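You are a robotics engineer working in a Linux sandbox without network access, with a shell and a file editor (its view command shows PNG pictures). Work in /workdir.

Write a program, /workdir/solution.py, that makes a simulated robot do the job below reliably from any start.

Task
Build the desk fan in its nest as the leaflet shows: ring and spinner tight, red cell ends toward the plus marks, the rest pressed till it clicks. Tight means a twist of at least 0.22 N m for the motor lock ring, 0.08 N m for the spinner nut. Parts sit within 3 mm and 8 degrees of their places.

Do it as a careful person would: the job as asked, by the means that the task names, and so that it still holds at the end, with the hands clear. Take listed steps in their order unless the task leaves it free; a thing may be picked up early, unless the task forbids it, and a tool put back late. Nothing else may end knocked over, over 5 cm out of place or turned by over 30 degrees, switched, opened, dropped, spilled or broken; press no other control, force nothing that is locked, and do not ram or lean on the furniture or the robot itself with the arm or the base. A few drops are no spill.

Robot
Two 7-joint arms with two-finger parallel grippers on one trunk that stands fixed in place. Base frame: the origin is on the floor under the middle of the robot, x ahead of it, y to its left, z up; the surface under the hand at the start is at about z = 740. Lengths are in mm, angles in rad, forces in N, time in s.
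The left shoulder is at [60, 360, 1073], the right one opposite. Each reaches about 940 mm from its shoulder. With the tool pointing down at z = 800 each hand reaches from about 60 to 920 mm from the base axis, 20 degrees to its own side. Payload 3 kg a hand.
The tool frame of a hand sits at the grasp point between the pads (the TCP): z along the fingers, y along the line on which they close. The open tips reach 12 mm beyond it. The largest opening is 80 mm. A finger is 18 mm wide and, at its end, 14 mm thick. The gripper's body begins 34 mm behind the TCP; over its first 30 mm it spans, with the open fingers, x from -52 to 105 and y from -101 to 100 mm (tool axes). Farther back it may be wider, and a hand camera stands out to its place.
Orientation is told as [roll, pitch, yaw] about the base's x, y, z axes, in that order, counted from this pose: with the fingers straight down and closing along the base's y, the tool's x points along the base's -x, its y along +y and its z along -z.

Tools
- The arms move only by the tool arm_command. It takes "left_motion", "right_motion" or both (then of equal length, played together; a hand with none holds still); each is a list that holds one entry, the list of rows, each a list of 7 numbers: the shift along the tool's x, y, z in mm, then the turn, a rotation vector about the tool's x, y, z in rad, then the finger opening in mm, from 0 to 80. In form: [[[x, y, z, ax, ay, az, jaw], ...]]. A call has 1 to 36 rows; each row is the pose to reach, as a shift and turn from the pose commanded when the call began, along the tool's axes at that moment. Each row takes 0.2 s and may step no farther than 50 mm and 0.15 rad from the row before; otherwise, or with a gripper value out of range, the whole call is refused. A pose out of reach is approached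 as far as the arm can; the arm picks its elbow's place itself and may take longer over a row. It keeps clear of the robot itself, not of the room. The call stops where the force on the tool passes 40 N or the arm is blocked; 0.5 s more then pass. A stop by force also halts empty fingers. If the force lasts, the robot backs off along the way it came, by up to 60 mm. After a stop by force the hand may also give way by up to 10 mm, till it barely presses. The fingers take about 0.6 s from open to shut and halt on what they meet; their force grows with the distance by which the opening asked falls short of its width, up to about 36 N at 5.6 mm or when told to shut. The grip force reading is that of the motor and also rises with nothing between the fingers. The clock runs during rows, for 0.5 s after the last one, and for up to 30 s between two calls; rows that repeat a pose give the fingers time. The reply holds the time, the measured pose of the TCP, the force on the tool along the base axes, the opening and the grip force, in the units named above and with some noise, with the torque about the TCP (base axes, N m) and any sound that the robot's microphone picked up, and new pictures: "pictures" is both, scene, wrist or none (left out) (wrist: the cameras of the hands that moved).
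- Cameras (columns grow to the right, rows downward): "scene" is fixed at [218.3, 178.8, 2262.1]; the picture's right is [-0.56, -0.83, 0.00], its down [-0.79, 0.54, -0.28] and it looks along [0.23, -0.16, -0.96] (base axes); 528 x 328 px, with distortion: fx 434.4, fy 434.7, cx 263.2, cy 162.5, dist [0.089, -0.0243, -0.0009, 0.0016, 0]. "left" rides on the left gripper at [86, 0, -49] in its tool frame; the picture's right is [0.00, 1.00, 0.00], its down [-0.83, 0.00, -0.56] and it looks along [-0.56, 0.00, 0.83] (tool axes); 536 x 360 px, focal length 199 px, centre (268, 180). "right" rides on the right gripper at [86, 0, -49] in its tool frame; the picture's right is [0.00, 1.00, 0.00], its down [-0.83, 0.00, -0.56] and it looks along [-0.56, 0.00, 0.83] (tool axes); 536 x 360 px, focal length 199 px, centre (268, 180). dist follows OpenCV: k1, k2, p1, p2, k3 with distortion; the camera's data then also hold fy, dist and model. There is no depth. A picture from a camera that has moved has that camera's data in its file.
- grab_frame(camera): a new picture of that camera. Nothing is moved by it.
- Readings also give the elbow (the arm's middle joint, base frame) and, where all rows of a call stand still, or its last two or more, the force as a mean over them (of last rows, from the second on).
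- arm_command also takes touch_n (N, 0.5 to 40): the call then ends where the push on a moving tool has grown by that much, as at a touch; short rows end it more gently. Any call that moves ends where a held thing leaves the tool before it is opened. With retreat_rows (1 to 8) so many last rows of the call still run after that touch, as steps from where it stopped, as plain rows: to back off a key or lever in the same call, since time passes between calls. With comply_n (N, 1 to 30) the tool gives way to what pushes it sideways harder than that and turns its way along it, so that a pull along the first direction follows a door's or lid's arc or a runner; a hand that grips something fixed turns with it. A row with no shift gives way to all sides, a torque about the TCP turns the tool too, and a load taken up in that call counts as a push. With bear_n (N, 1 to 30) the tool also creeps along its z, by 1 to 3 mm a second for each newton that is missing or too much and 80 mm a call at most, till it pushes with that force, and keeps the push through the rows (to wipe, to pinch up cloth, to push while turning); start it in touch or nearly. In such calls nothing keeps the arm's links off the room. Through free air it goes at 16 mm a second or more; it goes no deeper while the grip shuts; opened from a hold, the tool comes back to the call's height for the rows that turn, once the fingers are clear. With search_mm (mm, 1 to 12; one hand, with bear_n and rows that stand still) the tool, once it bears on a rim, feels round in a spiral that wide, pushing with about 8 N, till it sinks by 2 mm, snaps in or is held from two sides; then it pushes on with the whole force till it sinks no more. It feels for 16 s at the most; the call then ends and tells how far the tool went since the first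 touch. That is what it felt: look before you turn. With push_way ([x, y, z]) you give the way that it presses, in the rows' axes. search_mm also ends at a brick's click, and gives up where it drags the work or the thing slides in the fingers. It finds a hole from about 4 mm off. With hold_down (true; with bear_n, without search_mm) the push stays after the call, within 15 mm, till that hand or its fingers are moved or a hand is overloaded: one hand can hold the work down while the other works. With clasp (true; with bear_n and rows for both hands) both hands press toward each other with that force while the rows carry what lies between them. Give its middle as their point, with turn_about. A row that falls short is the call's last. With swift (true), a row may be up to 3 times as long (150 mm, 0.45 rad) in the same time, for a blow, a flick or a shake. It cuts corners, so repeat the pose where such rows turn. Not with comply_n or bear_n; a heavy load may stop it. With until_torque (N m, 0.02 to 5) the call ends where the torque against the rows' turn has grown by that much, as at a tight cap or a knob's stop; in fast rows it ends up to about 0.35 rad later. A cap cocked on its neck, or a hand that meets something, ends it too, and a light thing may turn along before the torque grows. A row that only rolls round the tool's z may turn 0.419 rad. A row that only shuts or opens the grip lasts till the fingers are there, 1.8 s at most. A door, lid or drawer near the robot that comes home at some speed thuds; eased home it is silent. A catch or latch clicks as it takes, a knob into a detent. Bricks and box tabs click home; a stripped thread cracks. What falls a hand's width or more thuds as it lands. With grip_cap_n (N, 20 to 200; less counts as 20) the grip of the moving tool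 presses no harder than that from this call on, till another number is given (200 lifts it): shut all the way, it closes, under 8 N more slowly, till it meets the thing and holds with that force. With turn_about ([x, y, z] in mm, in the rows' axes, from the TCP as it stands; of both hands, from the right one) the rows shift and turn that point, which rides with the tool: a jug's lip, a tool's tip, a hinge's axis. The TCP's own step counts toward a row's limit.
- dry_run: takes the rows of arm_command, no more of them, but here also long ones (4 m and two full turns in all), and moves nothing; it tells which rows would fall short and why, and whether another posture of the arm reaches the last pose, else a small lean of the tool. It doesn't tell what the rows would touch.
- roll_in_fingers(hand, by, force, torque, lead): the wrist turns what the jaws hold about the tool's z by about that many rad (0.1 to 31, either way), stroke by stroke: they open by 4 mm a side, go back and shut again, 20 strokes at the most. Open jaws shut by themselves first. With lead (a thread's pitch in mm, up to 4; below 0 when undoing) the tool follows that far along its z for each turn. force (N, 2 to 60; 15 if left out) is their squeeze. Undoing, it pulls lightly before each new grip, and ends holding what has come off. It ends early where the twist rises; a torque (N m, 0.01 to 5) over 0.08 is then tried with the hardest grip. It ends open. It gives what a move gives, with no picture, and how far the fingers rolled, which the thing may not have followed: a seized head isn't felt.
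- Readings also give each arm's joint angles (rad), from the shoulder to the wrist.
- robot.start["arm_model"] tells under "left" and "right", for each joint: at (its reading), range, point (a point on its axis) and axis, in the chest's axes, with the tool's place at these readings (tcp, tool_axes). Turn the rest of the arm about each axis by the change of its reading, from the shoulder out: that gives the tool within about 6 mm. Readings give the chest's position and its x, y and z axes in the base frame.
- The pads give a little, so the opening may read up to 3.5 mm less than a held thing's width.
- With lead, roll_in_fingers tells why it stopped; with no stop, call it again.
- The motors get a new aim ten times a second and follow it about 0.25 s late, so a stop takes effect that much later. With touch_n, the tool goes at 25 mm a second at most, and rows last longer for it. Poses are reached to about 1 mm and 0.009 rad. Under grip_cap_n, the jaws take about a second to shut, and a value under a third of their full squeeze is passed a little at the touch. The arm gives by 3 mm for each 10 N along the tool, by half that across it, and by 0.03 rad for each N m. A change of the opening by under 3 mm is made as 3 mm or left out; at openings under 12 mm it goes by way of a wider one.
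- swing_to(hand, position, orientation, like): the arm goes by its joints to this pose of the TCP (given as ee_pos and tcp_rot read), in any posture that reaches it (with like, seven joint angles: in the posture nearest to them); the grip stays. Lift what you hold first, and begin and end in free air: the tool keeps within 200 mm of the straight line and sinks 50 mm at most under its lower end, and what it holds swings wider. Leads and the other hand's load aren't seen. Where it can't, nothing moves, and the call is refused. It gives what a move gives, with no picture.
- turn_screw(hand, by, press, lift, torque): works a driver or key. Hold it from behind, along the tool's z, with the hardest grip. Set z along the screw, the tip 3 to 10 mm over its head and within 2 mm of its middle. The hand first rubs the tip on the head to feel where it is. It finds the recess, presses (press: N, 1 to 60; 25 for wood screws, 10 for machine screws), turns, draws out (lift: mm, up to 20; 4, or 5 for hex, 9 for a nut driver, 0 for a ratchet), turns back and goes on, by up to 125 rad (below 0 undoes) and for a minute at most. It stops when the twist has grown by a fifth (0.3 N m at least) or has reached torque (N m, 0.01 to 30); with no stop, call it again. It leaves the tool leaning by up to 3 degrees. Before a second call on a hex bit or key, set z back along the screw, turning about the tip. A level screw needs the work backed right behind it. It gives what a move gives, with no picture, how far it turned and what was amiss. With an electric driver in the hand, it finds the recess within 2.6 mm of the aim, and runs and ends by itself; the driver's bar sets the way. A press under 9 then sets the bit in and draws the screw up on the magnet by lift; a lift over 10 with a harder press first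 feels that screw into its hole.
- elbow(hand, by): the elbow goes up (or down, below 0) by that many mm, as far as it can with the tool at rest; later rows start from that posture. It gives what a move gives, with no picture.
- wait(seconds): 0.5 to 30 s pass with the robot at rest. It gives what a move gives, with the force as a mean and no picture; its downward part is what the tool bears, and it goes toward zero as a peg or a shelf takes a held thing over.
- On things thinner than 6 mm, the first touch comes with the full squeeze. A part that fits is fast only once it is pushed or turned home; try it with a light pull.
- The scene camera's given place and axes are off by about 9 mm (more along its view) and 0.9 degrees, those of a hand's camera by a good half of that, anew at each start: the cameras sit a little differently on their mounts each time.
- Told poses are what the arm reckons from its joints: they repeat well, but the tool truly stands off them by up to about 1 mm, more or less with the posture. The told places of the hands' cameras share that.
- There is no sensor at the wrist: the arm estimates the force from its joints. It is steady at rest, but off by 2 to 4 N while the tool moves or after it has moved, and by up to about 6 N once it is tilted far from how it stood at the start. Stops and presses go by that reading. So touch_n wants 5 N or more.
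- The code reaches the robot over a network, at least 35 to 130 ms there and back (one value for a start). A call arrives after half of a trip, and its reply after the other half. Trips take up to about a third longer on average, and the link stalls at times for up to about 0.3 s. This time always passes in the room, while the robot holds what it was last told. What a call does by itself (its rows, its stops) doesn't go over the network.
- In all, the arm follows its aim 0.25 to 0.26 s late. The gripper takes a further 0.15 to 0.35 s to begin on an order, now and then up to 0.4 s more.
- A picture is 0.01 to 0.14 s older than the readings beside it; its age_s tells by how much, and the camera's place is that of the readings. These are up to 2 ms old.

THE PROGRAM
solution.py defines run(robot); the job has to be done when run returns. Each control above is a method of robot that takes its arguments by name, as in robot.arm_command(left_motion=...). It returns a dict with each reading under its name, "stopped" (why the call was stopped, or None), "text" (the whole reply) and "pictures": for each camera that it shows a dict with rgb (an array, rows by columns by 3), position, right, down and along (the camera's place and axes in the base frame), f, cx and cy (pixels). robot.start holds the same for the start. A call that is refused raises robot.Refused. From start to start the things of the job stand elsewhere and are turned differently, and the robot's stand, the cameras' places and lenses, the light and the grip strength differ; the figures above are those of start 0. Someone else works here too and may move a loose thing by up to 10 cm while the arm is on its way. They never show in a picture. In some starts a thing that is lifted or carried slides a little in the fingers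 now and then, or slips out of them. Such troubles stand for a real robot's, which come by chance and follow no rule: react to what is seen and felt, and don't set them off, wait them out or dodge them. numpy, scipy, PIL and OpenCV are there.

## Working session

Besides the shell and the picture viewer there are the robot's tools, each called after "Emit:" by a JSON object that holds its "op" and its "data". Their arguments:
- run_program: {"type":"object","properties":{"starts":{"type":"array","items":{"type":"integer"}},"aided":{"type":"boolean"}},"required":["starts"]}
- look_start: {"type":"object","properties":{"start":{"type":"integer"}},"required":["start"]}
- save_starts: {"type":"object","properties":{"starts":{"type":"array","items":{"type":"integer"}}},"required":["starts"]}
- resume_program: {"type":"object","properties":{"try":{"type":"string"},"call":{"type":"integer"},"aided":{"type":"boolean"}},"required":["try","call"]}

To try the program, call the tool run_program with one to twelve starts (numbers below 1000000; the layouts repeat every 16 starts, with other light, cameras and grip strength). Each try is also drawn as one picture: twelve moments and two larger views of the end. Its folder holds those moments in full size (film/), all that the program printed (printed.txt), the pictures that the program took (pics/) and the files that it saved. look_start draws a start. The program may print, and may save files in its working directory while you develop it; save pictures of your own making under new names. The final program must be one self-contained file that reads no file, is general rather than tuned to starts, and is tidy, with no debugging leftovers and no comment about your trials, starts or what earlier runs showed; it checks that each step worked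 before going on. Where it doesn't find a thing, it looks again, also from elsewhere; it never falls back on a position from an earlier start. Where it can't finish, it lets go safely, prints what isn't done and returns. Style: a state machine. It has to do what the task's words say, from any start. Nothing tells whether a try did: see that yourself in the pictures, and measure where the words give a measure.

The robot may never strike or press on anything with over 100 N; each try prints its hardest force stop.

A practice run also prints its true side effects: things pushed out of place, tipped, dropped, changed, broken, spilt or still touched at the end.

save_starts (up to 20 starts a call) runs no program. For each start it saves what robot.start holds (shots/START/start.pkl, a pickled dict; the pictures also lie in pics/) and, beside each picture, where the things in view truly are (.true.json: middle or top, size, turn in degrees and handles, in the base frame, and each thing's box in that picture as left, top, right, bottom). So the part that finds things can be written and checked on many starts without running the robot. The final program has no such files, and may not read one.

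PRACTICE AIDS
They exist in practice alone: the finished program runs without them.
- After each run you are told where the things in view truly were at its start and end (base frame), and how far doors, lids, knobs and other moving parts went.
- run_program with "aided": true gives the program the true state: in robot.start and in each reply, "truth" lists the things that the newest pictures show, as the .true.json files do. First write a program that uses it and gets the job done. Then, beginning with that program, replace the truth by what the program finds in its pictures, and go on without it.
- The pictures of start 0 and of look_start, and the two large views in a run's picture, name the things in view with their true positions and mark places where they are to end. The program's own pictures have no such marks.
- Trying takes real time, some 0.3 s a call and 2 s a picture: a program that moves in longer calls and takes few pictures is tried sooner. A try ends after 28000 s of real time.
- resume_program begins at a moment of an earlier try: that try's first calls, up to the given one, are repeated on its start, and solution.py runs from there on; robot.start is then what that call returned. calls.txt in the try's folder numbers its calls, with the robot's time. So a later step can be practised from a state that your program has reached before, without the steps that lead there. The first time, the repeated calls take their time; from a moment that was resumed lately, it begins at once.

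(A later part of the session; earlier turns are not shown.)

Emit:
{"op": "run_program", "data": {"starts": [7,14], "aided": true}}

```text
start 7: the program ran to its end; ended at 1574 s after 792 calls; force stops 0; side effects: none; picture: runs/014_start7/film.png
truly, at the start (base frame, mm): fan motor middle [462.0, 121.0, 769.0], turned 121.0 degrees; fan propeller middle [702.0, -30.0, 750.0], turned -75.0 degrees; front guard middle [785.0, 408.0, 763.0], turned -68.0 degrees; speed board middle [748.0, -153.0, 756.0], turned -75.0 degrees; motor lock ring middle [867.0, -184.0, 750.0], turned -15.0 degrees; spinner nut middle [730.0, -227.0, 747.0], turned -99.0 degrees; centre cap middle [592.0, 432.0, 745.0], turned 73.0 degrees; retaining cap middle [498.0, 375.0, 746.0], turned 96.0 degrees; retaining cap middle [483.0, 204.0, 746.0], turned -133.0 degrees; retaining cap middle [512.0, 519.0, 746.0], turned -153.0 degrees; retaining cap middle [485.0, 475.0, 746.0], turned 79.0 degrees; battery cell middle [829.0, 61.0, 749.0], turned 32.0 degrees; battery cell middle [504.0, -67.0, 749.0], turned 54.0 degrees; foot cover middle [596.0, 593.0, 750.0], turned -71.0 degrees; speed knob middle [734.0, 559.0, 748.0], turned -134.0 degrees; desk fan cell holder middle [615.0, -165.0, 745.0], turned -90.0 degrees
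truly, at the end (base frame, mm): fan propeller middle [643.0, 213.0, 793.0], turned -118.0 degrees; front guard middle [646.0, 217.0, 814.0], turned -149.0 degrees; speed board middle [748.0, -153.0, 756.0], turned -75.0 degrees; motor lock ring middle [642.0, 217.0, 771.0], turned -47.0 degrees; centre cap middle [592.0, 432.0, 745.0], turned 73.0 degrees; retaining cap middle [747.0, 240.0, 752.0], turned -33.0 degrees; retaining cap middle [729.0, 196.0, 794.0], turned -149.0 degrees; retaining cap middle [512.0, 519.0, 746.0], turned -153.0 degrees; retaining cap middle [485.0, 475.0, 746.0], turned 79.0 degrees; battery cell middle [829.0, 61.0, 749.0], turned 32.0 degrees; battery cell middle [504.0, -67.0, 749.0], turned 54.0 degrees; foot cover middle [596.0, 593.0, 750.0], turned -71.0 degrees; speed knob middle [734.0, 559.0, 748.0], turned -134.0 degrees
retaining cap: it is not in its place
retaining cap: it does not go into its place
retaining cap: it does not go into its place
retaining cap: it does not go into its place
retaining cap: it does not go into its place
retaining cap: it is not in its place
retaining cap: it is not in its place
Not done: retaining cap, retaining cap, retaining cap, retaining cap, centre cap, battery cell, battery cell, speed board, foot cover, speed knob
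clock 1574.0 calls 792

start 14: the program ran to its end; ended at 1605 s after 868 calls; force stops 0; side effects: none; picture: runs/014_start14/film.png
truly, at the start (base frame, mm): fan motor middle [724.0, -381.0, 769.0], turned 32.0 degrees; fan propeller middle [847.0, -213.0, 750.0], turned 84.0 degrees; front guard middle [731.0, 274.0, 763.0], turned -179.0 degrees; speed board middle [521.0, -292.0, 756.0], turned -118.0 degrees; motor lock ring middle [453.0, -64.0, 750.0], turned 118.0 degrees; spinner nut middle [595.0, -123.0, 747.0], turned 159.0 degrees; centre cap middle [553.0, 203.0, 745.0], turned 62.0 degrees; retaining cap middle [836.0, 5.0, 746.0], turned -174.0 degrees; retaining cap middle [547.0, 263.0, 746.0], turned 37.0 degrees; retaining cap middle [490.0, 2.0, 746.0], turned -17.0 degrees; retaining cap middle [459.0, 111.0, 746.0], turned 40.0 degrees; battery cell middle [511.0, -149.0, 749.0], turned -44.0 degrees; battery cell middle [801.0, -341.0, 749.0], turned -62.0 degrees; foot cover middle [596.0, 451.0, 750.0], turned -40.0 degrees; speed knob middle [492.0, 234.0, 748.0], turned -118.0 degrees; desk fan cell holder middle [615.0, -315.0, 745.0], turned -90.0 degrees
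truly, at the end (base frame, mm): fan propeller middle [683.0, 32.0, 788.0], turned 129.0 degrees; front guard middle [685.0, 29.0, 809.0], turned -180.0 degrees; speed board middle [521.0, -292.0, 756.0], turned -118.0 degrees; motor lock ring middle [685.0, 30.0, 766.0], turned 112.0 degrees; spinner nut middle [685.0, 29.0, 806.0], turned 174.0 degrees; centre cap middle [553.0, 203.0, 745.0], turned 62.0 degrees; retaining cap middle [746.0, 91.0, 797.0], turned -158.0 degrees; retaining cap middle [551.0, 261.0, 746.0], turned 29.0 degrees; retaining cap middle [490.0, 2.0, 746.0], turned -17.0 degrees; retaining cap middle [459.0, 111.0, 746.0], turned 40.0 degrees; battery cell middle [511.0, -149.0, 749.0], turned -44.0 degrees; battery cell middle [801.0, -341.0, 749.0], turned -62.0 degrees; foot cover middle [596.0, 451.0, 750.0], turned -40.0 degrees; speed knob middle [492.0, 234.0, 748.0], turned -118.0 degrees; desk fan cell holder middle [615.0, -315.0, 745.0], turned -90.0 degrees
retaining cap: it is not in its place
retaining cap: it does not go into its place
retaining cap: it does not go into its place
retaining cap: it does not go into its place
retaining cap: it does not go into its place
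retaining cap: it does not go into its place
retaining cap: it does not go into its place
Not done: retaining cap, retaining cap, retaining cap, retaining cap, centre cap, battery cell, battery cell, speed board, foot cover, speed knob
clock 1605.1 calls 868
```

```bash
cd /workdir; cat > dev/tr.sh <<'EOF'
# usage: tr.sh run from to
awk -v a=$2 -v b=$3 '/^[0-9]/{n=$1} n>=a&&n<=b' runs/$1/trace.txt | sed -E "s/ q3=[-0-9.]+//; s/Tz=[-0-9.]+ //; s/'//g; s/stopped in row ([0-9]+) \([a-z]+ hand\): the force on the tool changed by as much as was asked.*/TOUCH\1/" | cut -c1-${4:-200}
EOF
grep '^#' runs/014_start14/trace.txt | cut -c1-170 | head -40; grep -n -m1 "insert:retaining" runs/014_start14/trace.txt
```

```text
# cal left [684.99  29.61 740.  ] -0.0036 [-2.2  1.9 -7.9]
# cal right [683.92  28.4  740.  ] -0.0076 [ 5.5 -3.1  8.2]
# survey [(' guard', 0, 730, 272, 4.62), (' cover', 0, 596, 450, 1.5), ('peller', 0, 846, -218, 1.3), (' board', 0, 520, -292, 1.59), (' motor', 0, 720, -383, 1.45), ('k 
# plan right final [ 721. -383.  769.] 28 44.0 yaw -1.09 pitch 0.00 -> [684.  28. 749.] yaw -0.01 cost 0.3 cpu 0.0
# fan right [683.58  28.37] -0.0071 goal [683.58  28.37]
# press at [683.6  28.4 819. ] yaw -0.01 pitch 0.00
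# plan left final [451. -64. 758.] 52.5 68.5 yaw -1.57 pitch 0.00 -> [685.  30. 756.] yaw -1.31 cost 3.7 cpu 0.1
# fan left [685.62  28.64] -0.0051 goal [685.62  28.64]
# press at [685.6  28.6 788. ] yaw -1.33 pitch 0.00
# plan right final [ 846. -218.  769.] 32 48.0 yaw 0.52 pitch -0.24 -> [685.  27. 778.] yaw 1.30 cost 2.0 cpu 0.1
# fan right [683.9   27.94] -0.0044 goal [683.9   27.94]
# press at [683.9  27.9 811. ] yaw 1.31 pitch 0.00
# plan right final [ 595. -124.  756.] 26 42.0 yaw 1.05 pitch 0.00 -> [684.  28. 799.] yaw 1.30 cost 0.1 cpu 0.1
# fan right [683.74  28.52] -0.0055 goal [683.74  28.52]
# press at [683.7  28.5 825. ] yaw 1.23 pitch 0.00
# plan left final [731. 273. 784.] 42 58.0 yaw -1.30 pitch 0.00 -> [685.  30. 786.] yaw -1.31 cost 0.1 cpu 0.1
# fan left [685.38  28.99] -0.0022 goal [685.38  28.99]
# press at [685.4  29.  844. ] yaw -1.31 pitch 0.00
# plan left RELAY [833.   4. 762.] 16 32.0 yaw 2.88 pitch 0.45 -> [790. 240. 740.] yaw -2.88 cost 11.5 cpu 1.2
# plan left final [790. 240. 755.] 16 32.0 yaw -2.09 pitch 0.00 -> [747.  90. 790.] yaw -2.36 cost 0.7 cpu 0.2
# fan left [684.65  29.56] -0.0049 goal [746.45  90.76]
# press at [746.5  90.8 815. ] yaw -2.36 pitch 0.00
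# SETBACK press it is not in its place
# survey [(' cover', 0, 596, 450, 1.5), (' board', 0, 519, -292, 1.58), ('y cell', 0, 510, -150, 0.79), ('d knob', 0, 491, 233, 0.74), ('y cell', 0, 800, -345, 0.72), ('n
# plan left final [547. 263. 755.] 16 32.0 yaw -2.09 pitch 0.00 -> [746.  91. 790.] yaw -2.36 cost 0.7 cpu 0.3
# fan left [684.93  28.39] -0.0078 goal [746.91  89.4 ]
# SETBACK insert it does not go into its place
# survey [(' cover', 0, 596, 450, 1.5), (' board', 0, 520, -292, 1.65), ('y cell', 0, 510, -150, 0.84), ('d knob', 0, 491, 233, 0.73), ('ng cap', 0, 459, 110, 0.71), ('ng
# plan left final [548. 261. 755.] 16 32.0 yaw -2.09 pitch 0.00 -> [747.  89. 790.] yaw -2.36 cost 0.7 cpu 0.2
# fan left [685.1   28.73] -0.002 goal [746.73  90.1 ]
# SETBACK insert it does not go into its place
# survey [(' cover', 0, 596, 450, 1.5), (' board', 0, 519, -292, 1.8), ('y cell', 0, 510, -150, 0.92), ('d knob', 0, 491, 233, 0.73), ('ng cap', 0, 459, 110, 0.71), ('ng 
# plan left final [548. 261. 755.] 16 32.0 yaw -2.09 pitch 0.00 -> [747.  90. 790.] yaw -2.36 cost 0.7 cpu 0.3
# fan left [684.85  28.82] -0.0035 goal [746.57  90.1 ]
# SETBACK insert it does not go into its place
# survey [(' cover', 0, 596, 450, 1.5), (' board', 0, 519, -292, 1.54), ('y cell', 0, 800, -345, 0.84), ('y cell', 0, 510, -150, 0.81), ('d knob', 0, 491, 233, 0.73), ('n
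# plan left final [549. 261. 755.] 16 32.0 yaw -2.09 pitch 0.00 -> [747.  90. 790.] yaw -2.36 cost 0.7 cpu 0.3
# fan left [684.66  29.22] -0.0018 goal [746.27  90.61]
# SETBACK insert it does not go into its place
# survey [(' cover', 0, 596, 450, 1.5), (' board', 0, 520, -292, 1.77), ('y cell', 0, 510, -149, 0.91), ('y cell', 0, 799, -343, 0.81), ('d knob', 0, 491, 233, 0.71), ('n
252:231 insert:retaining_cap l t=663.6 n=1  p=[746.4, 90.8, 828.6] r=[0.005, 0.0, -2.365] F=[2.2, -0.3, 0.9] Tz=-0.04 w=14.9 q3=0.363 H=23.8 
```

```bash
cd /workdir && for d in 014_start14 014_start7; do grep -E "^[0-9]+ (insert|press)" runs/$d/trace.txt | grep -E "bear_n|touch_n" | sed -E "s/ r=\[[^]]*\]//; s/ q3=[-0-9.]+//; s/Tz=[-0-9.]+ //; s/'//g; s/stopped in row ([0-9]+).*/TOUCH\1/" | cut -c1-150 | head -36; echo; done
```

```text
73 insert:fan_motor r t=144.4 n=9 {touch_n: 7} p=[683.2, 28.0, 778.0] F=[-0.6, 1.1, -0.7] w=27.4 H=0.5 
74 insert:fan_motor r t=146.2 n=6 {bear_n: 8} p=[684.0, 28.7, 777.7] F=[-3.3, -1.1, 6.8] w=27.4 H=0.2 
75 insert:fan_motor r t=148.3 n=8 {bear_n: 12.0} p=[684.3, 28.9, 777.6] F=[-2.6, -0.9, 10.8] w=27.4 H=0.1 
81 press:fan_motor r t=157.9 n=10 {bear_n: 8} p=[684.0, 28.6, 818.8] F=[-1.8, 0.4, 8.0] w=0.0 
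82 press:fan_motor r t=160.0 n=8 {bear_n: 30} p=[685.5, 29.8, 818.9] F=[-8.2, -3.8, 31.2] w=0.0 
102 insert:motor_lock_ring l t=192.8 n=10 {bear_n: 6} p=[685.5, 28.6, 778.1] F=[0.0, 0.7, 6.1] w=52.0 H=4.5 
113 press:motor_lock_ring l t=305.4 n=10 {bear_n: 8} p=[686.0, 28.8, 788.4] F=[-1.0, 1.2, 7.2] w=21.8 
132 insert:fan_propeller r t=338.5 n=15 {touch_n: 7} p=[684.3, 28.0, 807.5] F=[0.6, -0.5, 0.7] w=31.5 H=0.2 
133 insert:fan_propeller r t=340.3 n=6 {bear_n: 8} p=[684.4, 28.2, 807.2] F=[-2.2, -1.9, 7.9] w=31.5 H=-0.1 
134 insert:fan_propeller r t=342.4 n=8 {bear_n: 12.0} p=[684.5, 28.2, 807.2] F=[-3.8, -3.0, 11.4] w=31.5 H=-0.1 
140 press:fan_propeller r t=351.9 n=10 {bear_n: 8} p=[684.2, 28.5, 810.8] F=[-2.3, -1.8, 7.9] w=13.8 
141 press:fan_propeller r t=354.0 n=8 {bear_n: 30} p=[684.5, 28.6, 810.8] F=[-9.7, -8.1, 30.2] w=14.2 
160 insert:spinner_nut r t=379.0 n=10 {bear_n: 5} p=[684.2, 28.6, 820.4] F=[-0.2, -1.1, 5.4] w=24.8 H=5.2 
173 press:spinner_nut r t=566.2 n=10 {bear_n: 8} p=[683.8, 29.0, 825.1] F=[-1.8, -0.8, 8.4] w=0.0 
192 insert:front_guard l t=598.8 n=9 {touch_n: 7} p=[685.8, 29.1, 831.2] F=[3.1, -1.2, 1.5] w=40.5 H=0.3 
193 insert:front_guard l t=600.5 n=6 {bear_n: 8} p=[686.2, 28.8, 830.9] F=[2.1, -0.5, 5.7] w=40.5 H=-0.0 
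194 insert:front_guard l t=602.7 n=8 {bear_n: 12.0} p=[686.3, 28.6, 830.8] F=[1.7, 0.1, 9.0] w=40.5 H=-0.1 
199 press:front_guard l t=611.1 n=10 {bear_n: 8} p=[686.3, 28.9, 844.1] F=[-0.5, 1.0, 8.6] w=0.0 
200 press:front_guard l t=613.2 n=8 {bear_n: 30} p=[686.4, 28.8, 844.1] F=[-9.5, 5.8, 29.5] w=0.0 
234 insert:retaining_cap l t=667.4 n=7 {touch_n: 7} p=[746.1, 91.1, 805.3] F=[1.7, -1.6, 0.9] w=14.9 H=0.5 
235 insert:retaining_cap l t=669.1 n=6 {bear_n: 8} p=[746.4, 91.0, 804.9] F=[1.1, -0.8, 7.0] w=14.9 H=0.1 
236 insert:retaining_cap l t=671.3 n=8 {bear_n: 12.0} p=[747.3, 91.2, 803.1] F=[0.0, 3.0, 11.6] w=14.9 H=-1.7 heard: snap
242 press:retaining_cap l t=680.6 n=10 {bear_n: 8} p=[747.3, 91.0, 815.2] F=[-2.5, 1.6, 7.5] w=0.0 
243 press:retaining_cap l t=682.8 n=8 {bear_n: 30} p=[754.7, 96.4, 809.9] F=[6.8, 11.2, 27.2] w=0.0 
276 insert:retaining_cap l t=749.0 n=7 {touch_n: 7} p=[747.6, 90.2, 817.0] F=[3.2, -0.2, 1.2] w=15.0 H=12.3 TOUCH4
277 insert:retaining_cap l t=750.7 n=6 {bear_n: 8} p=[747.7, 89.8, 816.9] F=[3.4, 0.3, 9.0] w=15.0 H=12.2 
280 insert:retaining_cap l t=753.6 n=7 {touch_n: 7} p=[748.2, 90.2, 816.8] F=[2.0, 0.4, 2.9] w=14.9 H=12.1 TOUCH4
281 insert:retaining_cap l t=755.4 n=6 {bear_n: 8} p=[747.9, 90.6, 816.6] F=[2.9, -0.5, 7.8] w=14.9 H=11.9 
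284 insert:retaining_cap l t=758.3 n=7 {touch_n: 7} p=[746.6, 90.9, 816.8] F=[1.9, -0.8, 3.1] w=14.9 H=12.1 TOUCH5
285 insert:retaining_cap l t=760.1 n=6 {bear_n: 8} p=[746.6, 91.1, 816.7] F=[3.3, 1.7, 8.2] w=14.9 H=12.0 
288 insert:retaining_cap l t=763.0 n=7 {touch_n: 7} p=[745.2, 89.9, 816.8] F=[3.0, -0.2, 2.4] w=14.9 H=12.1 TOUCH5
289 insert:retaining_cap l t=764.8 n=6 {bear_n: 8} p=[745.1, 89.8, 816.7] F=[3.4, 2.0, 8.6] w=14.9 H=12.0 
292 insert:retaining_cap l t=767.8 n=7 {touch_n: 7} p=[747.0, 88.3, 816.6] F=[2.9, 0.9, 3.8] w=14.9 H=11.9 TOUCH5
293 insert:retaining_cap l t=769.5 n=6 {bear_n: 8} p=[747.1, 88.3, 816.5] F=[4.0, 0.3, 6.6] w=14.9 H=11.8 
296 insert:retaining_cap l t=772.5 n=7 {touch_n: 7} p=[748.4, 89.3, 816.6] F=[1.8, 0.9, 5.3] w=15.0 H=11.9 TOUCH5
297 insert:retaining_cap l t=774.2 n=6 {bear_n: 8} p=[748.5, 89.1, 816.5] F=[2.5, 1.6, 7.9] w=15.0 H=11.8 

69 insert:fan_motor l t=144.5 n=9 {touch_n: 7} p=[684.6, 179.7, 778.1] F=[1.8, 1.7, -0.9] w=27.1 H=-0.2 
70 insert:fan_motor l t=146.4 n=6 {bear_n: 8} p=[685.1, 179.6, 778.0] F=[-1.7, 2.5, 7.0] w=27.1 H=-0.3 
71 insert:fan_motor l t=148.6 n=8 {bear_n: 12.0} p=[685.2, 179.6, 777.9] F=[-4.6, 3.5, 12.7] w=27.1 H=-0.4 
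76 press:fan_motor l t=157.3 n=10 {bear_n: 8} p=[684.9, 179.2, 818.0] F=[-0.9, 0.5, 6.8] w=0.0 
77 press:fan_motor l t=159.6 n=8 {bear_n: 30} p=[686.7, 178.5, 818.1] F=[-6.7, 1.2, 30.7] w=0.0 
112 insert:motor_lock_ring l t=226.7 n=10 {bear_n: 6} p=[684.5, 179.3, 777.4] F=[-0.8, 0.3, 6.1] w=52.2 H=3.9 
125 press:motor_lock_ring l t=331.8 n=10 {bear_n: 8} p=[685.1, 179.9, 787.0] F=[-3.4, -0.7, 7.9] w=22.3 
143 insert:fan_propeller l t=358.6 n=15 {touch_n: 7} p=[684.6, 180.2, 805.6] F=[-1.5, -0.4, 0.7] w=32.0 H=0.2 
144 insert:fan_propeller l t=360.5 n=6 {bear_n: 8} p=[685.1, 180.0, 805.5] F=[-2.1, 1.7, 6.8] w=32.0 H=0.1 
145 insert:fan_propeller l t=362.7 n=8 {bear_n: 12.0} p=[685.4, 180.0, 805.5] F=[-1.6, 1.7, 11.8] w=32.0 H=0.1 
151 press:fan_propeller l t=373.0 n=10 {bear_n: 8} p=[684.4, 179.8, 809.8] F=[-2.7, 1.3, 8.1] w=13.1 
152 press:fan_propeller l t=375.2 n=8 {bear_n: 30} p=[684.8, 179.8, 809.7] F=[-11.6, 5.2, 29.6] w=13.6 
187 insert:spinner_nut l t=440.3 n=10 {bear_n: 5} p=[684.2, 179.8, 820.8] F=[-0.4, 0.9, 4.8] w=24.8 H=5.8 
203 press:spinner_nut l t=613.5 n=10 {bear_n: 8} p=[684.7, 179.4, 824.1] F=[-1.9, 0.0, 7.8] w=0.0 
221 insert:front_guard l t=641.9 n=9 {touch_n: 7} p=[684.5, 179.8, 830.7] F=[-0.2, -0.5, 2.1] w=40.5 H=0.5 
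222 insert:front_guard l t=643.7 n=6 {bear_n: 8} p=[684.9, 179.8, 830.6] F=[-1.7, -0.4, 7.2] w=40.5 H=0.4 
223 insert:front_guard l t=645.9 n=8 {bear_n: 12.0} p=[685.1, 179.7, 830.4] F=[-2.6, -0.9, 10.3] w=40.5 H=0.2 
228 press:front_guard l t=654.5 n=10 {bear_n: 8} p=[684.8, 179.4, 843.2] F=[-3.6, 0.1, 7.7] w=0.0 
229 press:front_guard l t=656.8 n=8 {bear_n: 30} p=[684.8, 179.4, 843.1] F=[-13.8, 3.6, 29.8] w=0.0 
248 insert:retaining_cap l t=686.2 n=7 {touch_n: 7} p=[746.9, 240.4, 806.0] F=[-0.6, -1.6, 4.4] w=14.7 H=1.0 
249 insert:retaining_cap l t=688.0 n=6 {bear_n: 8} p=[747.5, 240.2, 805.6] F=[-1.6, -1.4, 9.1] w=14.7 H=0.6 
250 insert:retaining_cap l t=690.3 n=8 {bear_n: 12.0} p=[747.2, 240.7, 804.6] F=[-3.2, 1.0, 12.3] w=14.7 H=-0.4 heard: snap
255 press:retaining_cap l t=699.0 n=10 {bear_n: 8} p=[746.8, 240.9, 814.2] F=[-3.7, 1.1, 9.1] w=0.0 
256 press:retaining_cap l t=701.2 n=8 {bear_n: 30} p=[754.0, 246.7, 808.8] F=[4.9, 9.3, 26.9] w=0.0 
289 insert:retaining_cap l t=770.4 n=7 {touch_n: 7} p=[747.3, 240.7, 816.9] F=[1.2, 1.2, 3.1] w=15.2 H=11.7 TOUCH5
290 insert:retaining_cap l t=772.2 n=6 {bear_n: 8} p=[747.7, 241.1, 816.4] F=[-1.0, 2.8, 7.9] w=15.2 H=11.2 
293 insert:retaining_cap l t=775.4 n=7 {touch_n: 7} p=[748.1, 242.1, 816.3] F=[0.0, -0.8, 4.0] w=15.2 H=11.1 TOUCH5
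294 insert:retaining_cap l t=777.2 n=6 {bear_n: 8} p=[748.2, 242.9, 815.5] F=[-0.6, 0.1, 7.9] w=15.2 H=10.3 
297 insert:retaining_cap l t=780.5 n=7 {touch_n: 7} p=[746.8, 242.1, 816.4] F=[0.2, -0.3, 4.0] w=15.2 H=11.2 TOUCH5
298 insert:retaining_cap l t=782.3 n=6 {bear_n: 8} p=[746.9, 242.6, 815.9] F=[-1.5, -0.2, 8.6] w=15.2 H=10.7 
301 insert:retaining_cap l t=785.5 n=7 {touch_n: 7} p=[746.2, 241.8, 816.6] F=[-1.0, -0.2, 2.2] w=15.2 H=11.4 TOUCH5
302 insert:retaining_cap l t=787.3 n=6 {bear_n: 8} p=[746.6, 243.4, 815.4] F=[-0.9, 2.8, 7.9] w=15.2 H=10.2 
305 insert:retaining_cap l t=790.5 n=7 {touch_n: 7} p=[747.2, 240.2, 816.2] F=[-0.3, 0.2, 3.1] w=15.2 H=11.0 TOUCH5
306 insert:retaining_cap l t=792.4 n=6 {bear_n: 8} p=[747.5, 240.9, 815.5] F=[-0.7, 1.4, 8.1] w=15.2 H=10.3 
309 insert:retaining_cap l t=795.7 n=7 {touch_n: 7} p=[748.4, 240.3, 815.9] F=[1.5, -1.4, 5.5] w=15.2 H=10.7 TOUCH5
310 insert:retaining_cap l t=797.5 n=6 {bear_n: 8} p=[747.9, 240.0, 815.9] F=[1.2, -0.1, 8.2] w=15.2 H=10.7 
```

```bash
cd /workdir && ls -la . src dev tmp | head -100 && wc -l src/*
```

```text
.:
total 112
drwxr-xr-x 10 agent agent  4096 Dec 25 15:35 .
drwxr-xr-x 22 root  root   4096 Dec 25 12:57 ..
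drwxr-xr-x  2 agent agent  4096 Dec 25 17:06 dev
drwxr-xr-x  2 agent agent  4096 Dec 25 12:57 pics
drwxr-xr-x 34 agent agent  4096 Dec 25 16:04 runs
drwxr-xr-x 18 agent agent  4096 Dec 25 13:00 shots
-rw-r--r--  1 agent agent 72436 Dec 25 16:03 solution.py
drwxr-xr-x  2 agent agent  4096 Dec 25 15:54 src
drwxr-xr-x  2 agent agent  4096 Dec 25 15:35 src_old1
drwxr-xr-x  3 agent agent  4096 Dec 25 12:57 start0
drwxr-xr-x  2 agent agent  4096 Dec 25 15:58 tmp

dev:
total 64
drwxr-xr-x  2 agent agent 4096 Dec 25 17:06 .
drwxr-xr-x 10 agent agent 4096 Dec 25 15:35 ..
-rw-r--r--  1 agent agent 2785 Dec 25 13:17 base0.py
-rw-r--r--  1 agent agent  128 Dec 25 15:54 build.sh
-rw-r--r--  1 agent agent  213 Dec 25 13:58 build_aided.sh
-rw-r--r--  1 agent agent 2854 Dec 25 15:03 collect.py
-rw-r--r--  1 agent agent  174 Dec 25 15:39 ed.py
-rw-r--r--  1 agent agent 2147 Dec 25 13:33 mech.py
-rw-r--r--  1 agent agent  548 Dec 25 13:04 mont.py
-rw-r--r--  1 agent agent 2575 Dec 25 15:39 off.py
-rw-r--r--  1 agent agent 4308 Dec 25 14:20 stub.py
-rw-r--r--  1 agent agent  276 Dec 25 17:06 tr.sh
-rw-r--r--  1 agent agent 3515 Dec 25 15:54 trace.py
-rw-r--r--  1 agent agent 1888 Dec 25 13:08 vis0.py
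-rw-r--r--  1 agent agent  792 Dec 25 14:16 vl.py

src:
total 100
drwxr-xr-x  2 agent agent  4096 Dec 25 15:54 .
drwxr-xr-x 10 agent agent  4096 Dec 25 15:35 ..
-rw-r--r--  1 agent agent  2526 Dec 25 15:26 p1_head.py
-rw-r--r--  1 agent agent  8036 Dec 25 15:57 p1k_kit.py
-rw-r--r--  1 agent agent  1718 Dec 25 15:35 p1s_steps.py
-rw-r--r--  1 agent agent  8267 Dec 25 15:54 p2_arm.py
-rw-r--r--  1 agent agent   625 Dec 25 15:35 p3_map.py
-rw-r--r--  1 agent agent 12390 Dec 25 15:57 p4_plan.py
-rw-r--r--  1 agent agent  8934 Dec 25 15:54 p6_view.py
-rw-r--r--  1 agent agent  8751 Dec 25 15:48 p7_find.py
-rw-r--r--  1 agent agent  2702 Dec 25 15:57 p8_table.py
-rw-r--r--  1 agent agent 14972 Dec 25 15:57 p9_job.py

tmp:
total 128116
drwxr-xr-x  2 agent agent    4096 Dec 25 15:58 .
drwxr-xr-x 10 agent agent    4096 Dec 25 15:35 ..
-rw-r--r--  1 agent agent  132544 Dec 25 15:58 a.png
-rw-r--r--  1 agent agent   18215 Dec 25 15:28 b.png
-rw-r--r--  1 agent agent    1296 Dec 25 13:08 cal.py
-rw-r--r--  1 agent agent     176 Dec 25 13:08 cal9L.npy
-rw-r--r--  1 agent agent 2909471 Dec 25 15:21 col.pkl
-rw-r--r--  1 agent agent     852 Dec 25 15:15 hand.py
-rw-r--r--  1 agent agent     689 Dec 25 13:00 lay.py
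-rw-r--r--  1 agent agent 6801693 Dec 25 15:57 lay_0.pkl
-rw-r--r--  1 agent agent 6801626 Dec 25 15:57 lay_1.pkl
-rw-r--r--  1 agent agent 6801626 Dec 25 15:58 lay_10.pkl
-rw-r--r--  1 agent agent 6801626 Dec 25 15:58 lay_11.pkl
-rw-r--r--  1 agent agent 6801626 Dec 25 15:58 lay_12.pkl
-rw-r--r--  1 agent agent 6801626 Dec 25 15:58 lay_13.pkl
-rw-r--r--  1 agent agent 6801626 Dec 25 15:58 lay_14.pkl
-rw-r--r--  1 agent agent 6801626 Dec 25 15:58 lay_15.pkl
-rw-r--r--  1 agent agent 6801693 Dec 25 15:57 lay_2.pkl
-rw-r--r--  1 agent agent 6801626 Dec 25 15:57 lay_3.pkl
-rw-r--r--  1 agent agent 6801626 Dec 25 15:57 lay_4.pkl
-rw-r--r--  1 agent agent 6801626 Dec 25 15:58 lay_5.pkl
-rw-r--r--  1 agent agent 6801626 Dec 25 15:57 lay_6.pkl
-rw-r--r--  1 agent agent 6801693 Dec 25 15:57 lay_7.pkl
-rw-r--r--  1 agent agent 6801626 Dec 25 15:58 lay_8.pkl
-rw-r--r--  1 agent agent 6801626 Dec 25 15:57 lay_9.pkl
-rw-r--r--  1 agent agent 1898735 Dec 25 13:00 left.png
-rw-r--r--  1 agent agent 4842707 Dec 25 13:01 m_left.png
-rw-r--r--  1 agent agent 4624332 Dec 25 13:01 m_right.png
-rw-r--r--  1 agent agent 4583907 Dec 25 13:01 m_scene.png
-rw-r--r--  1 agent agent     674 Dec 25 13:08 o.py
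-rw-r--r--  1 agent agent       8 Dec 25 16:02 o1.txt
-rw-r--r--  1 agent agent    1027 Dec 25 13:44 o2.py
-rw-r--r--  1 agent agent       8 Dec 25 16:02 o2.txt
-rw-r--r--  1 agent agent     339 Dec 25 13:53 o3.py
-rw-r--r--  1 agent agent    1037 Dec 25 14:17 o4.py
-rw-r--r--  1 agent agent     843 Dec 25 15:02 p5.py
-rw-r--r--  1 agent agent    1896 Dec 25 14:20 plantest.py
-rw-r--r--  1 agent agent 1571663 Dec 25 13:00 right.png
-rw-r--r--  1 agent agent 1608873 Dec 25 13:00 scene.png
-rw-r--r--  1 agent agent    1190 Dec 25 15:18 t_cal.py
-rw-r--r--  1 agent agent    1482 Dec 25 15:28 t_cand.py
-rw-r--r--  1 agent agent    1110 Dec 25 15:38 t_cap.py
-rw-r--r--  1 agent agent    1897 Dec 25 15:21 t_col.py
-rw-r--r--  1 agent agent    1542 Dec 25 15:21 t_col2.py
-rw-r--r--  1 agent agent    1084 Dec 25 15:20 t_delta.py
-rw-r--r--  1 agent agent     711 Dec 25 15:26 t_fit.py
-rw-r--r--  1 agent agent     922 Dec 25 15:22 t_lab.py
-rw-r--r--  1 agent agent    1140 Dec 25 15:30 t_lay.py
-rw-r--r--  1 agent agent    1935 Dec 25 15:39 t_map.py
-rw-r--r--  1 agent agent     865 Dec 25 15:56 t_p7.py
-rw-r--r--  1 agent agent    1719 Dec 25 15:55 t_plan.py
   89 src/p1_head.py
  158 src/p1k_kit.py
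   35 src/p1s_steps.py
  189 src/p2_arm.py
   21 src/p3_map.py
  268 src/p4_plan.py
  186 src/p6_view.py
  163 src/p7_find.py
   53 src/p8_table.py
  332 src/p9_job.py
 1494 total
```

```bash
cd /workdir && cat src/p1_head.py src/p1k_kit.py src/p1s_steps.py
```

```text
"""Builds the desk fan in its nest, step by step as the leaflet shows.

Lengths are in mm, angles in rad.  Heights named `tall`, `tip`, `seat` and the like count from
the table top; poses are in the robot's base frame.
"""
from dataclasses import dataclass, replace
from enum import Enum, auto
from functools import cached_property
from itertools import permutations, product

import cv2
import numpy as np
from scipy import ndimage
from scipy.optimize import least_squares
from scipy.spatial.transform import Rotation

PI = np.pi
UP = np.array([0.0, 0.0, 1.0])
TABLE = 740.0


class Setback(Exception):
    """A step did not go as meant; the job looks afresh and tries again."""


def spin(angle):
    """Rotation about the vertical."""
    c, s = np.cos(angle), np.sin(angle)
    return np.array([[c, -s, 0.0], [s, c, 0.0], [0.0, 0.0, 1.0]])


def heading(angle):
    return np.array([np.cos(angle), np.sin(angle), 0.0])


def wrap(angle, period=2 * PI):
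    return (angle + period / 2) % period - period / 2


def at_height(point, z):
    return np.array([point[0], point[1], z], float)


def apart(a, b):
    """Distance on the table."""
    return float(np.hypot(a[0] - b[0], a[1] - b[1]))


def lattice(xs, ys, zs):
    return np.array(list(product(np.atleast_1d(xs), np.atleast_1d(ys), np.atleast_1d(zs))), float)


def lathe(*profile, x=0.0, y=0.0):
    """Circles round an upright axis, each given by its radius and height."""
    turns = np.arange(32) * PI / 16
    return np.array([(x + r * np.cos(turn), y + r * np.sin(turn), z) for r, z in profile for turn in turns])


@dataclass(frozen=True)
class Pose:
    """Place and axes of a thing; a part's origin is the middle of its underside."""
    pos: np.ndarray
    rot: np.ndarray

    @property
    def yaw(self):
        return float(np.arctan2(self.rot[1, 0], self.rot[0, 0]))

    def point(self, local):
        return np.asarray(local, float) @ self.rot.T + self.pos

    def local(self, point):
        return (np.asarray(point, float) - self.pos) @ self.rot

    def then(self, other):
        return Pose(self.point(other.pos), self.rot @ other.rot)

    def inverse(self):
        return Pose(-self.pos @ self.rot, self.rot.T)

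    def raised(self, by):
        return Pose(self.pos + by * UP, self.rot)

    def turned(self, rotation, about):
        """The pose after a turn, given as a rotation vector, about a point."""
        rot = Rotation.from_rotvec(rotation).as_matrix()
        return Pose(about + rot @ (self.pos - about), rot @ self.rot)


# ---------------------------------------------------------------------------------------------
# The kit
# ---------------------------------------------------------------------------------------------

class Colour(Enum):
    """Ranges of log(red / green), of log(blue / green), and of brightness over the table's."""
    GREEN = (-1.8, -0.27), (-0.6, -0.115), (0, 2.2)
    TEAL = (-1.8, -0.3), (-0.115, -0.005), (0, 9)
    SKY = (-0.8, -0.25), (-0.005, 0.2), (0.5, 9)
    BLUE = (-2.5, -0.15), (0.2, 2), (0, 9)
    MINT = (-0.3, -0.1), (-0.115, 0.12), (1.45, 9)
    PINK = (0.14, 0.68), (-0.08, 0.22), (0, 9)
    RED = (0.68, 3), (-0.2, 0.7), (0, 9)
    ORANGE = (0.3, 1.5), (-3, -0.2), (0, 9)
    GOLD = (-0.22, 0.3), (-3, -0.2), (0, 9)
    BLACK = (-1.8, 0.17), (-0.6, 0.25), (0, 0.5)
    DARK = (-0.27, 0.14), (-0.2, 0.25), (0, 1.65)
    PALE = (-0.25, 0.14), (-0.2, 0.2), (1.45, 9)


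GREEN, TEAL, SKY, BLUE, MINT, PINK, RED, ORANGE, GOLD, BLACK, DARK, PALE = Colour


@dataclass(frozen=True, eq=False)
class Patch:
    """A convex piece of a part that stands out in pictures."""
    corners: np.ndarray
    colours: tuple = ()     # none for a hole, which is darker than what is round it
    facing: tuple = None    # the side from which a flat piece is seen
    filled: bool = True     # whether it has these colours throughout
    edged: bool = True      # whether they end at its outline


def face(radius, z, *colours):
    return Patch(lathe((radius, z)), colours, UP, edged=False)


def hole(radius, z, facing=UP, x=0.0, y=0.0):
    return Patch(lathe((radius, z), x=x, y=y), facing=facing, filled=False)


@dataclass(frozen=True)
class Grip:
    """A way to take a part."""
    width: float            # between the pads
    tip: float              # height of the fingertips over the part's underside
    flats: float = None     # tool yaw, from the part's own, that closes on its sides; None is any
    along: tuple = (0.0,)   # how far from its middle the TCP may be, across the closing line
    fits: bool = True       # whether the part can be fitted from this grip, or only moved
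    cost: float = 0.0
    skew: float = 0.0       # the pads come askew by this angle and turn the part as they shut


@dataclass(frozen=True, eq=False)
class Kind:
    """A kind of part as it rests on the table."""
    name: str
    half: tuple             # half length and half width of its footprint
    tall: float
    symmetry: float         # it is the same after this turn; 0 if it is round
    grips: tuple
    looks: tuple            # its patches; it is sought by the first
    fallen: int = 0         # quarter turns that it lies from upright

    @property
    def radius(self):
        return float(np.hypot(*self.half)) if self.half[0] != self.half[1] else self.half[0] + 22 * (self is GUARD)


def round_grips(width, tip):
    """The usual grip on a round part, and those for one that stands close to something."""
    return (Grip(width, tip), Grip(width, tip, along=(-4.0, 4.0), cost=1.0),
            Grip(width, tip + 4.5, along=(0.0, -4.0, 4.0), fits=False, cost=1.5))


def threaded_grips(width, tip, higher):
    return Grip(width, tip), Grip(width, higher, along=(0.0, -4.0, 4.0), fits=False, cost=1.0)


def lying(profile):
    """A turned shape with its axis along x, resting on its side."""
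    return lathe(*profile)[:, [2, 1, 0]] + max(r for r, _ in profile) * UP


FOOT = -124.0               # the middle of the fan's foot, in x from its hub
CORNERS = tuple(product((61.5, -61.5), repeat=2))
MOTOR_CAN = np.clip(lathe((17, 0), (17, 25)), (-14, -17, 0), (14, 17, 25))
MOTOR_BUSH = Patch(lathe((5, 25), (5, 29)), (GOLD,), filled=False)

MOTOR = Kind("fan motor", (14, 17), 58, PI,
             (Grip(28, 17, PI / 2), Grip(34, 17, 0.0, fits=False), Grip(6, 40, fits=False, cost=1.0)),
             (Patch(MOTOR_CAN[32:], (PALE, GOLD, DARK), UP), MOTOR_BUSH))
RING = Kind("motor lock ring", (26.5, 26.5), 20, 0, threaded_grips(52.5, 6, 12),
            (Patch(lathe((26.3, 0), (26.3, 20)), (DARK, BLACK)), hole(8.3, 20), hole(22.5, 0, -UP)))
PROPELLER = Kind("fan propeller", (61, 61), 21, 0, (Grip(32, 15.5),),
                 (Patch(lathe((59, 11)), (SKY, MINT), edged=False),
                  face(16, 21, SKY, MINT), hole(3.2, 21)))
NUT = Kind("spinner nut", (13, 13), 14, 0, threaded_grips(26, 4, 8),
           (Patch(lathe((12.8, 0), (12.8, 12), (11.5, 14)), (ORANGE, GOLD)), hole(3.3, 0, -UP)))
GUARD = Kind("front guard", (74, 74), 46, PI / 2, (Grip(42, 32),),
             (Patch(lathe((74, 0), (74, 8), (70, 16), (65, 20), (47, 29), (21, 40)), (PINK,), filled=False),
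              *(Patch(lathe((9, 0), (9, 4), x=x, y=y), (PINK,), filled=False) for x, y in CORNERS),
              *(hole(3.7, 4, x=x, y=y) for x, y in CORNERS)))
CAP = Kind("retaining cap", (8, 8), 13, 0, round_grips(16, 3),
           (Patch(lathe((8, 0), (8, 12), (7.2, 13)), (DARK, BLACK)), face(5, 13, DARK, PALE), hole(3.5, 0, -UP)))
CENTRE_CAP = Kind("centre cap", (15, 15), 9.5, 0, round_grips(30, 2.5)[:2],
                  (Patch(lathe((15, 0), (15, 7), (13.5, 9.5)), (PALE, DARK), filled=False),
                   face(9, 9.5, PALE), hole(10.5, 9.5), hole(4.5, 0, -UP)))
CELL = Kind("battery cell", (32.5, 9), 18, 2 * PI,
            (Grip(18, 6, 0.0), Grip(18, 6, 0.0, (0.0, -12.0, 12.0, -22.0, 22.0), False),
             Grip(65, 5, PI / 2, fits=False, cost=1.0),
             *(Grip(18, 6, 0.0, (0.0, -12.0, 12.0), False, 3.0, skew) for skew in (-0.45, 0.45))),
            (Patch(lying(((9, -32.5), (9, 31.5))), (BLUE, SKY, PINK, RED)),
             Patch(lying(((9, 22), (9, 31.5))), (PINK, RED), filled=False)))
BOARD = Kind("speed board", (21, 16), 32, PI, (Grip(6, 15), Grip(6, 21, fits=False, cost=1.0)),
             (Patch(lattice((-6.5, 6.5), (-6.5, 6.5), (2, 12)), (BLUE, SKY), filled=False),
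              *(Patch(lathe((4.3, 2), x=x), (GOLD,), UP, filled=False) for x in (-16, 16))))
COVER = Kind("foot cover", (100, 24), 20, PI,
             (Grip(48, 13, 0.0, (-68.0, 68.0)), Grip(48, 10, 0.0, (0.0, -30.0, 30.0, -62.0, 62.0), False)),
             (Patch(lattice((-100, 100), (-24, 24), (0, 20)), (PINK,)), hole(4, 20)))
KNOB = Kind("speed knob", (12, 12), 15, 0, round_grips(24, 4),
            (Patch(lathe((11.8, 0), (11.8, 13.5), (10.8, 15)), (TEAL, MINT)), hole(3.2, 0, -UP)))
HOLDER = Kind("cell holder", (36, 26), 10, PI, (), (Patch(lattice((-36, 36), (-26, 26), (0, 6)), (DARK, BLACK)),))


def toppled(kind, quarters, roll=0.0, looks=None):
    """A part as it rests after quarter turns that first bring its top toward x."""
    looks = looks or kind.looks
    rot = Rotation.from_rotvec([0, quarters * PI / 2, 0]).as_matrix() @ spin(roll)
    body = looks[0].corners @ rot.T
    low, high = body.min(axis=0), body.max(axis=0)
    pose = Pose(-at_height((low + high) / 2, low[2]), rot)
    looks = tuple(replace(patch, corners=pose.point(patch.corners),
                          facing=None if patch.facing is None else rot @ patch.facing) for patch in looks)
    half, tall = np.round((high - low)[:2] / 2, 1), high[2] - low[2]
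    grip = Grip(2 * half[1], max(2.0, tall / 2 - 7), 0.0 if quarters == 1 else None, fits=False)
    return Kind(kind.name, tuple(half), tall, 2 * PI if quarters == 1 else 0, (grip,), looks, quarters)


MOTOR_SIDE = (Patch(MOTOR_CAN, (PALE, DARK)), MOTOR_BUSH, Patch(lathe((3, 29), (3, 58)), (PALE, DARK), filled=False))
KINDS = (MOTOR, RING, PROPELLER, NUT, GUARD, CAP, CENTRE_CAP, CELL, BOARD, COVER, KNOB, HOLDER,
         *(toppled(MOTOR, 1, roll, MOTOR_SIDE) for roll in (0, PI / 2)),
         *(toppled(kind, quarters) for kind in (RING, NUT, CAP, CENTRE_CAP, KNOB) for quarters in (1, 2)))


@dataclass(eq=False)
class Part:
    kind: Kind
    pose: Pose
    evidence: float = 1.0

    def covers(self, point, margin):
        offset = abs(self.pose.local(point)[:2])
        if self.kind.half[0] == self.kind.half[1]:
            return np.linalg.norm(offset) < self.kind.half[0] + margin
        return all(offset < np.add(self.kind.half, margin))


# ---------------------------------------------------------------------------------------------
# The leaflet's steps
# ---------------------------------------------------------------------------------------------

@dataclass(frozen=True, eq=False)
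class Step:
    """One part and its place in the body's frame: origin under the hub, foot toward -x."""
    kind: Kind
    place: tuple
    rim: float              # height of the part's underside when it rests on the rim of its place
    seat: float             # ... and when it is home
    turn: float = 0.0
    push: float = 12.0      # the force with which it is put in
    click: bool = False     # whether it is held by a catch
    thread: tuple = None    # pitch, tightening torque in N m, squeeze in N
    lean: float = 0.0       # the hand turns it so far about its own length, to keep off the guard
    straddle: float = 0.0   # the opening of the fingers that press it, to either side of a shaft
    beside: float = 0.0     # ... or how far from its middle they press, along the foot


STEPS = (
    Step(MOTOR, (0, 0), 23, 9, PI / 2),
    Step(RING, (0, 0), 23, 16, push=6, thread=(2, 0.3, 30), straddle=22),
    Step(PROPELLER, (0, 0), 67, 38, straddle=13),
    Step(NUT, (0, 0), 67, 59, push=5, thread=(1, 0.12, 20)),
    Step(GUARD, (0, 0), 59, 46),
    *(Step(CAP, corner, 59, 50, click=True) for corner in CORNERS),
    Step(CENTRE_CAP, (0, 0), 92, 87, push=14, click=True),
    *(Step(CELL, (FOOT, y), 24, 10, -PI / 2, push=6, click=True, lean=0.14) for y in (-59, 59)),
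    Step(BOARD, (FOOT, 0), 22, 15, PI / 2),
    Step(COVER, (FOOT, 0), 29, 16, PI / 2, push=8, click=True, beside=22),
    Step(KNOB, (FOOT, 0), 47, 37, push=14, click=True),
)
```

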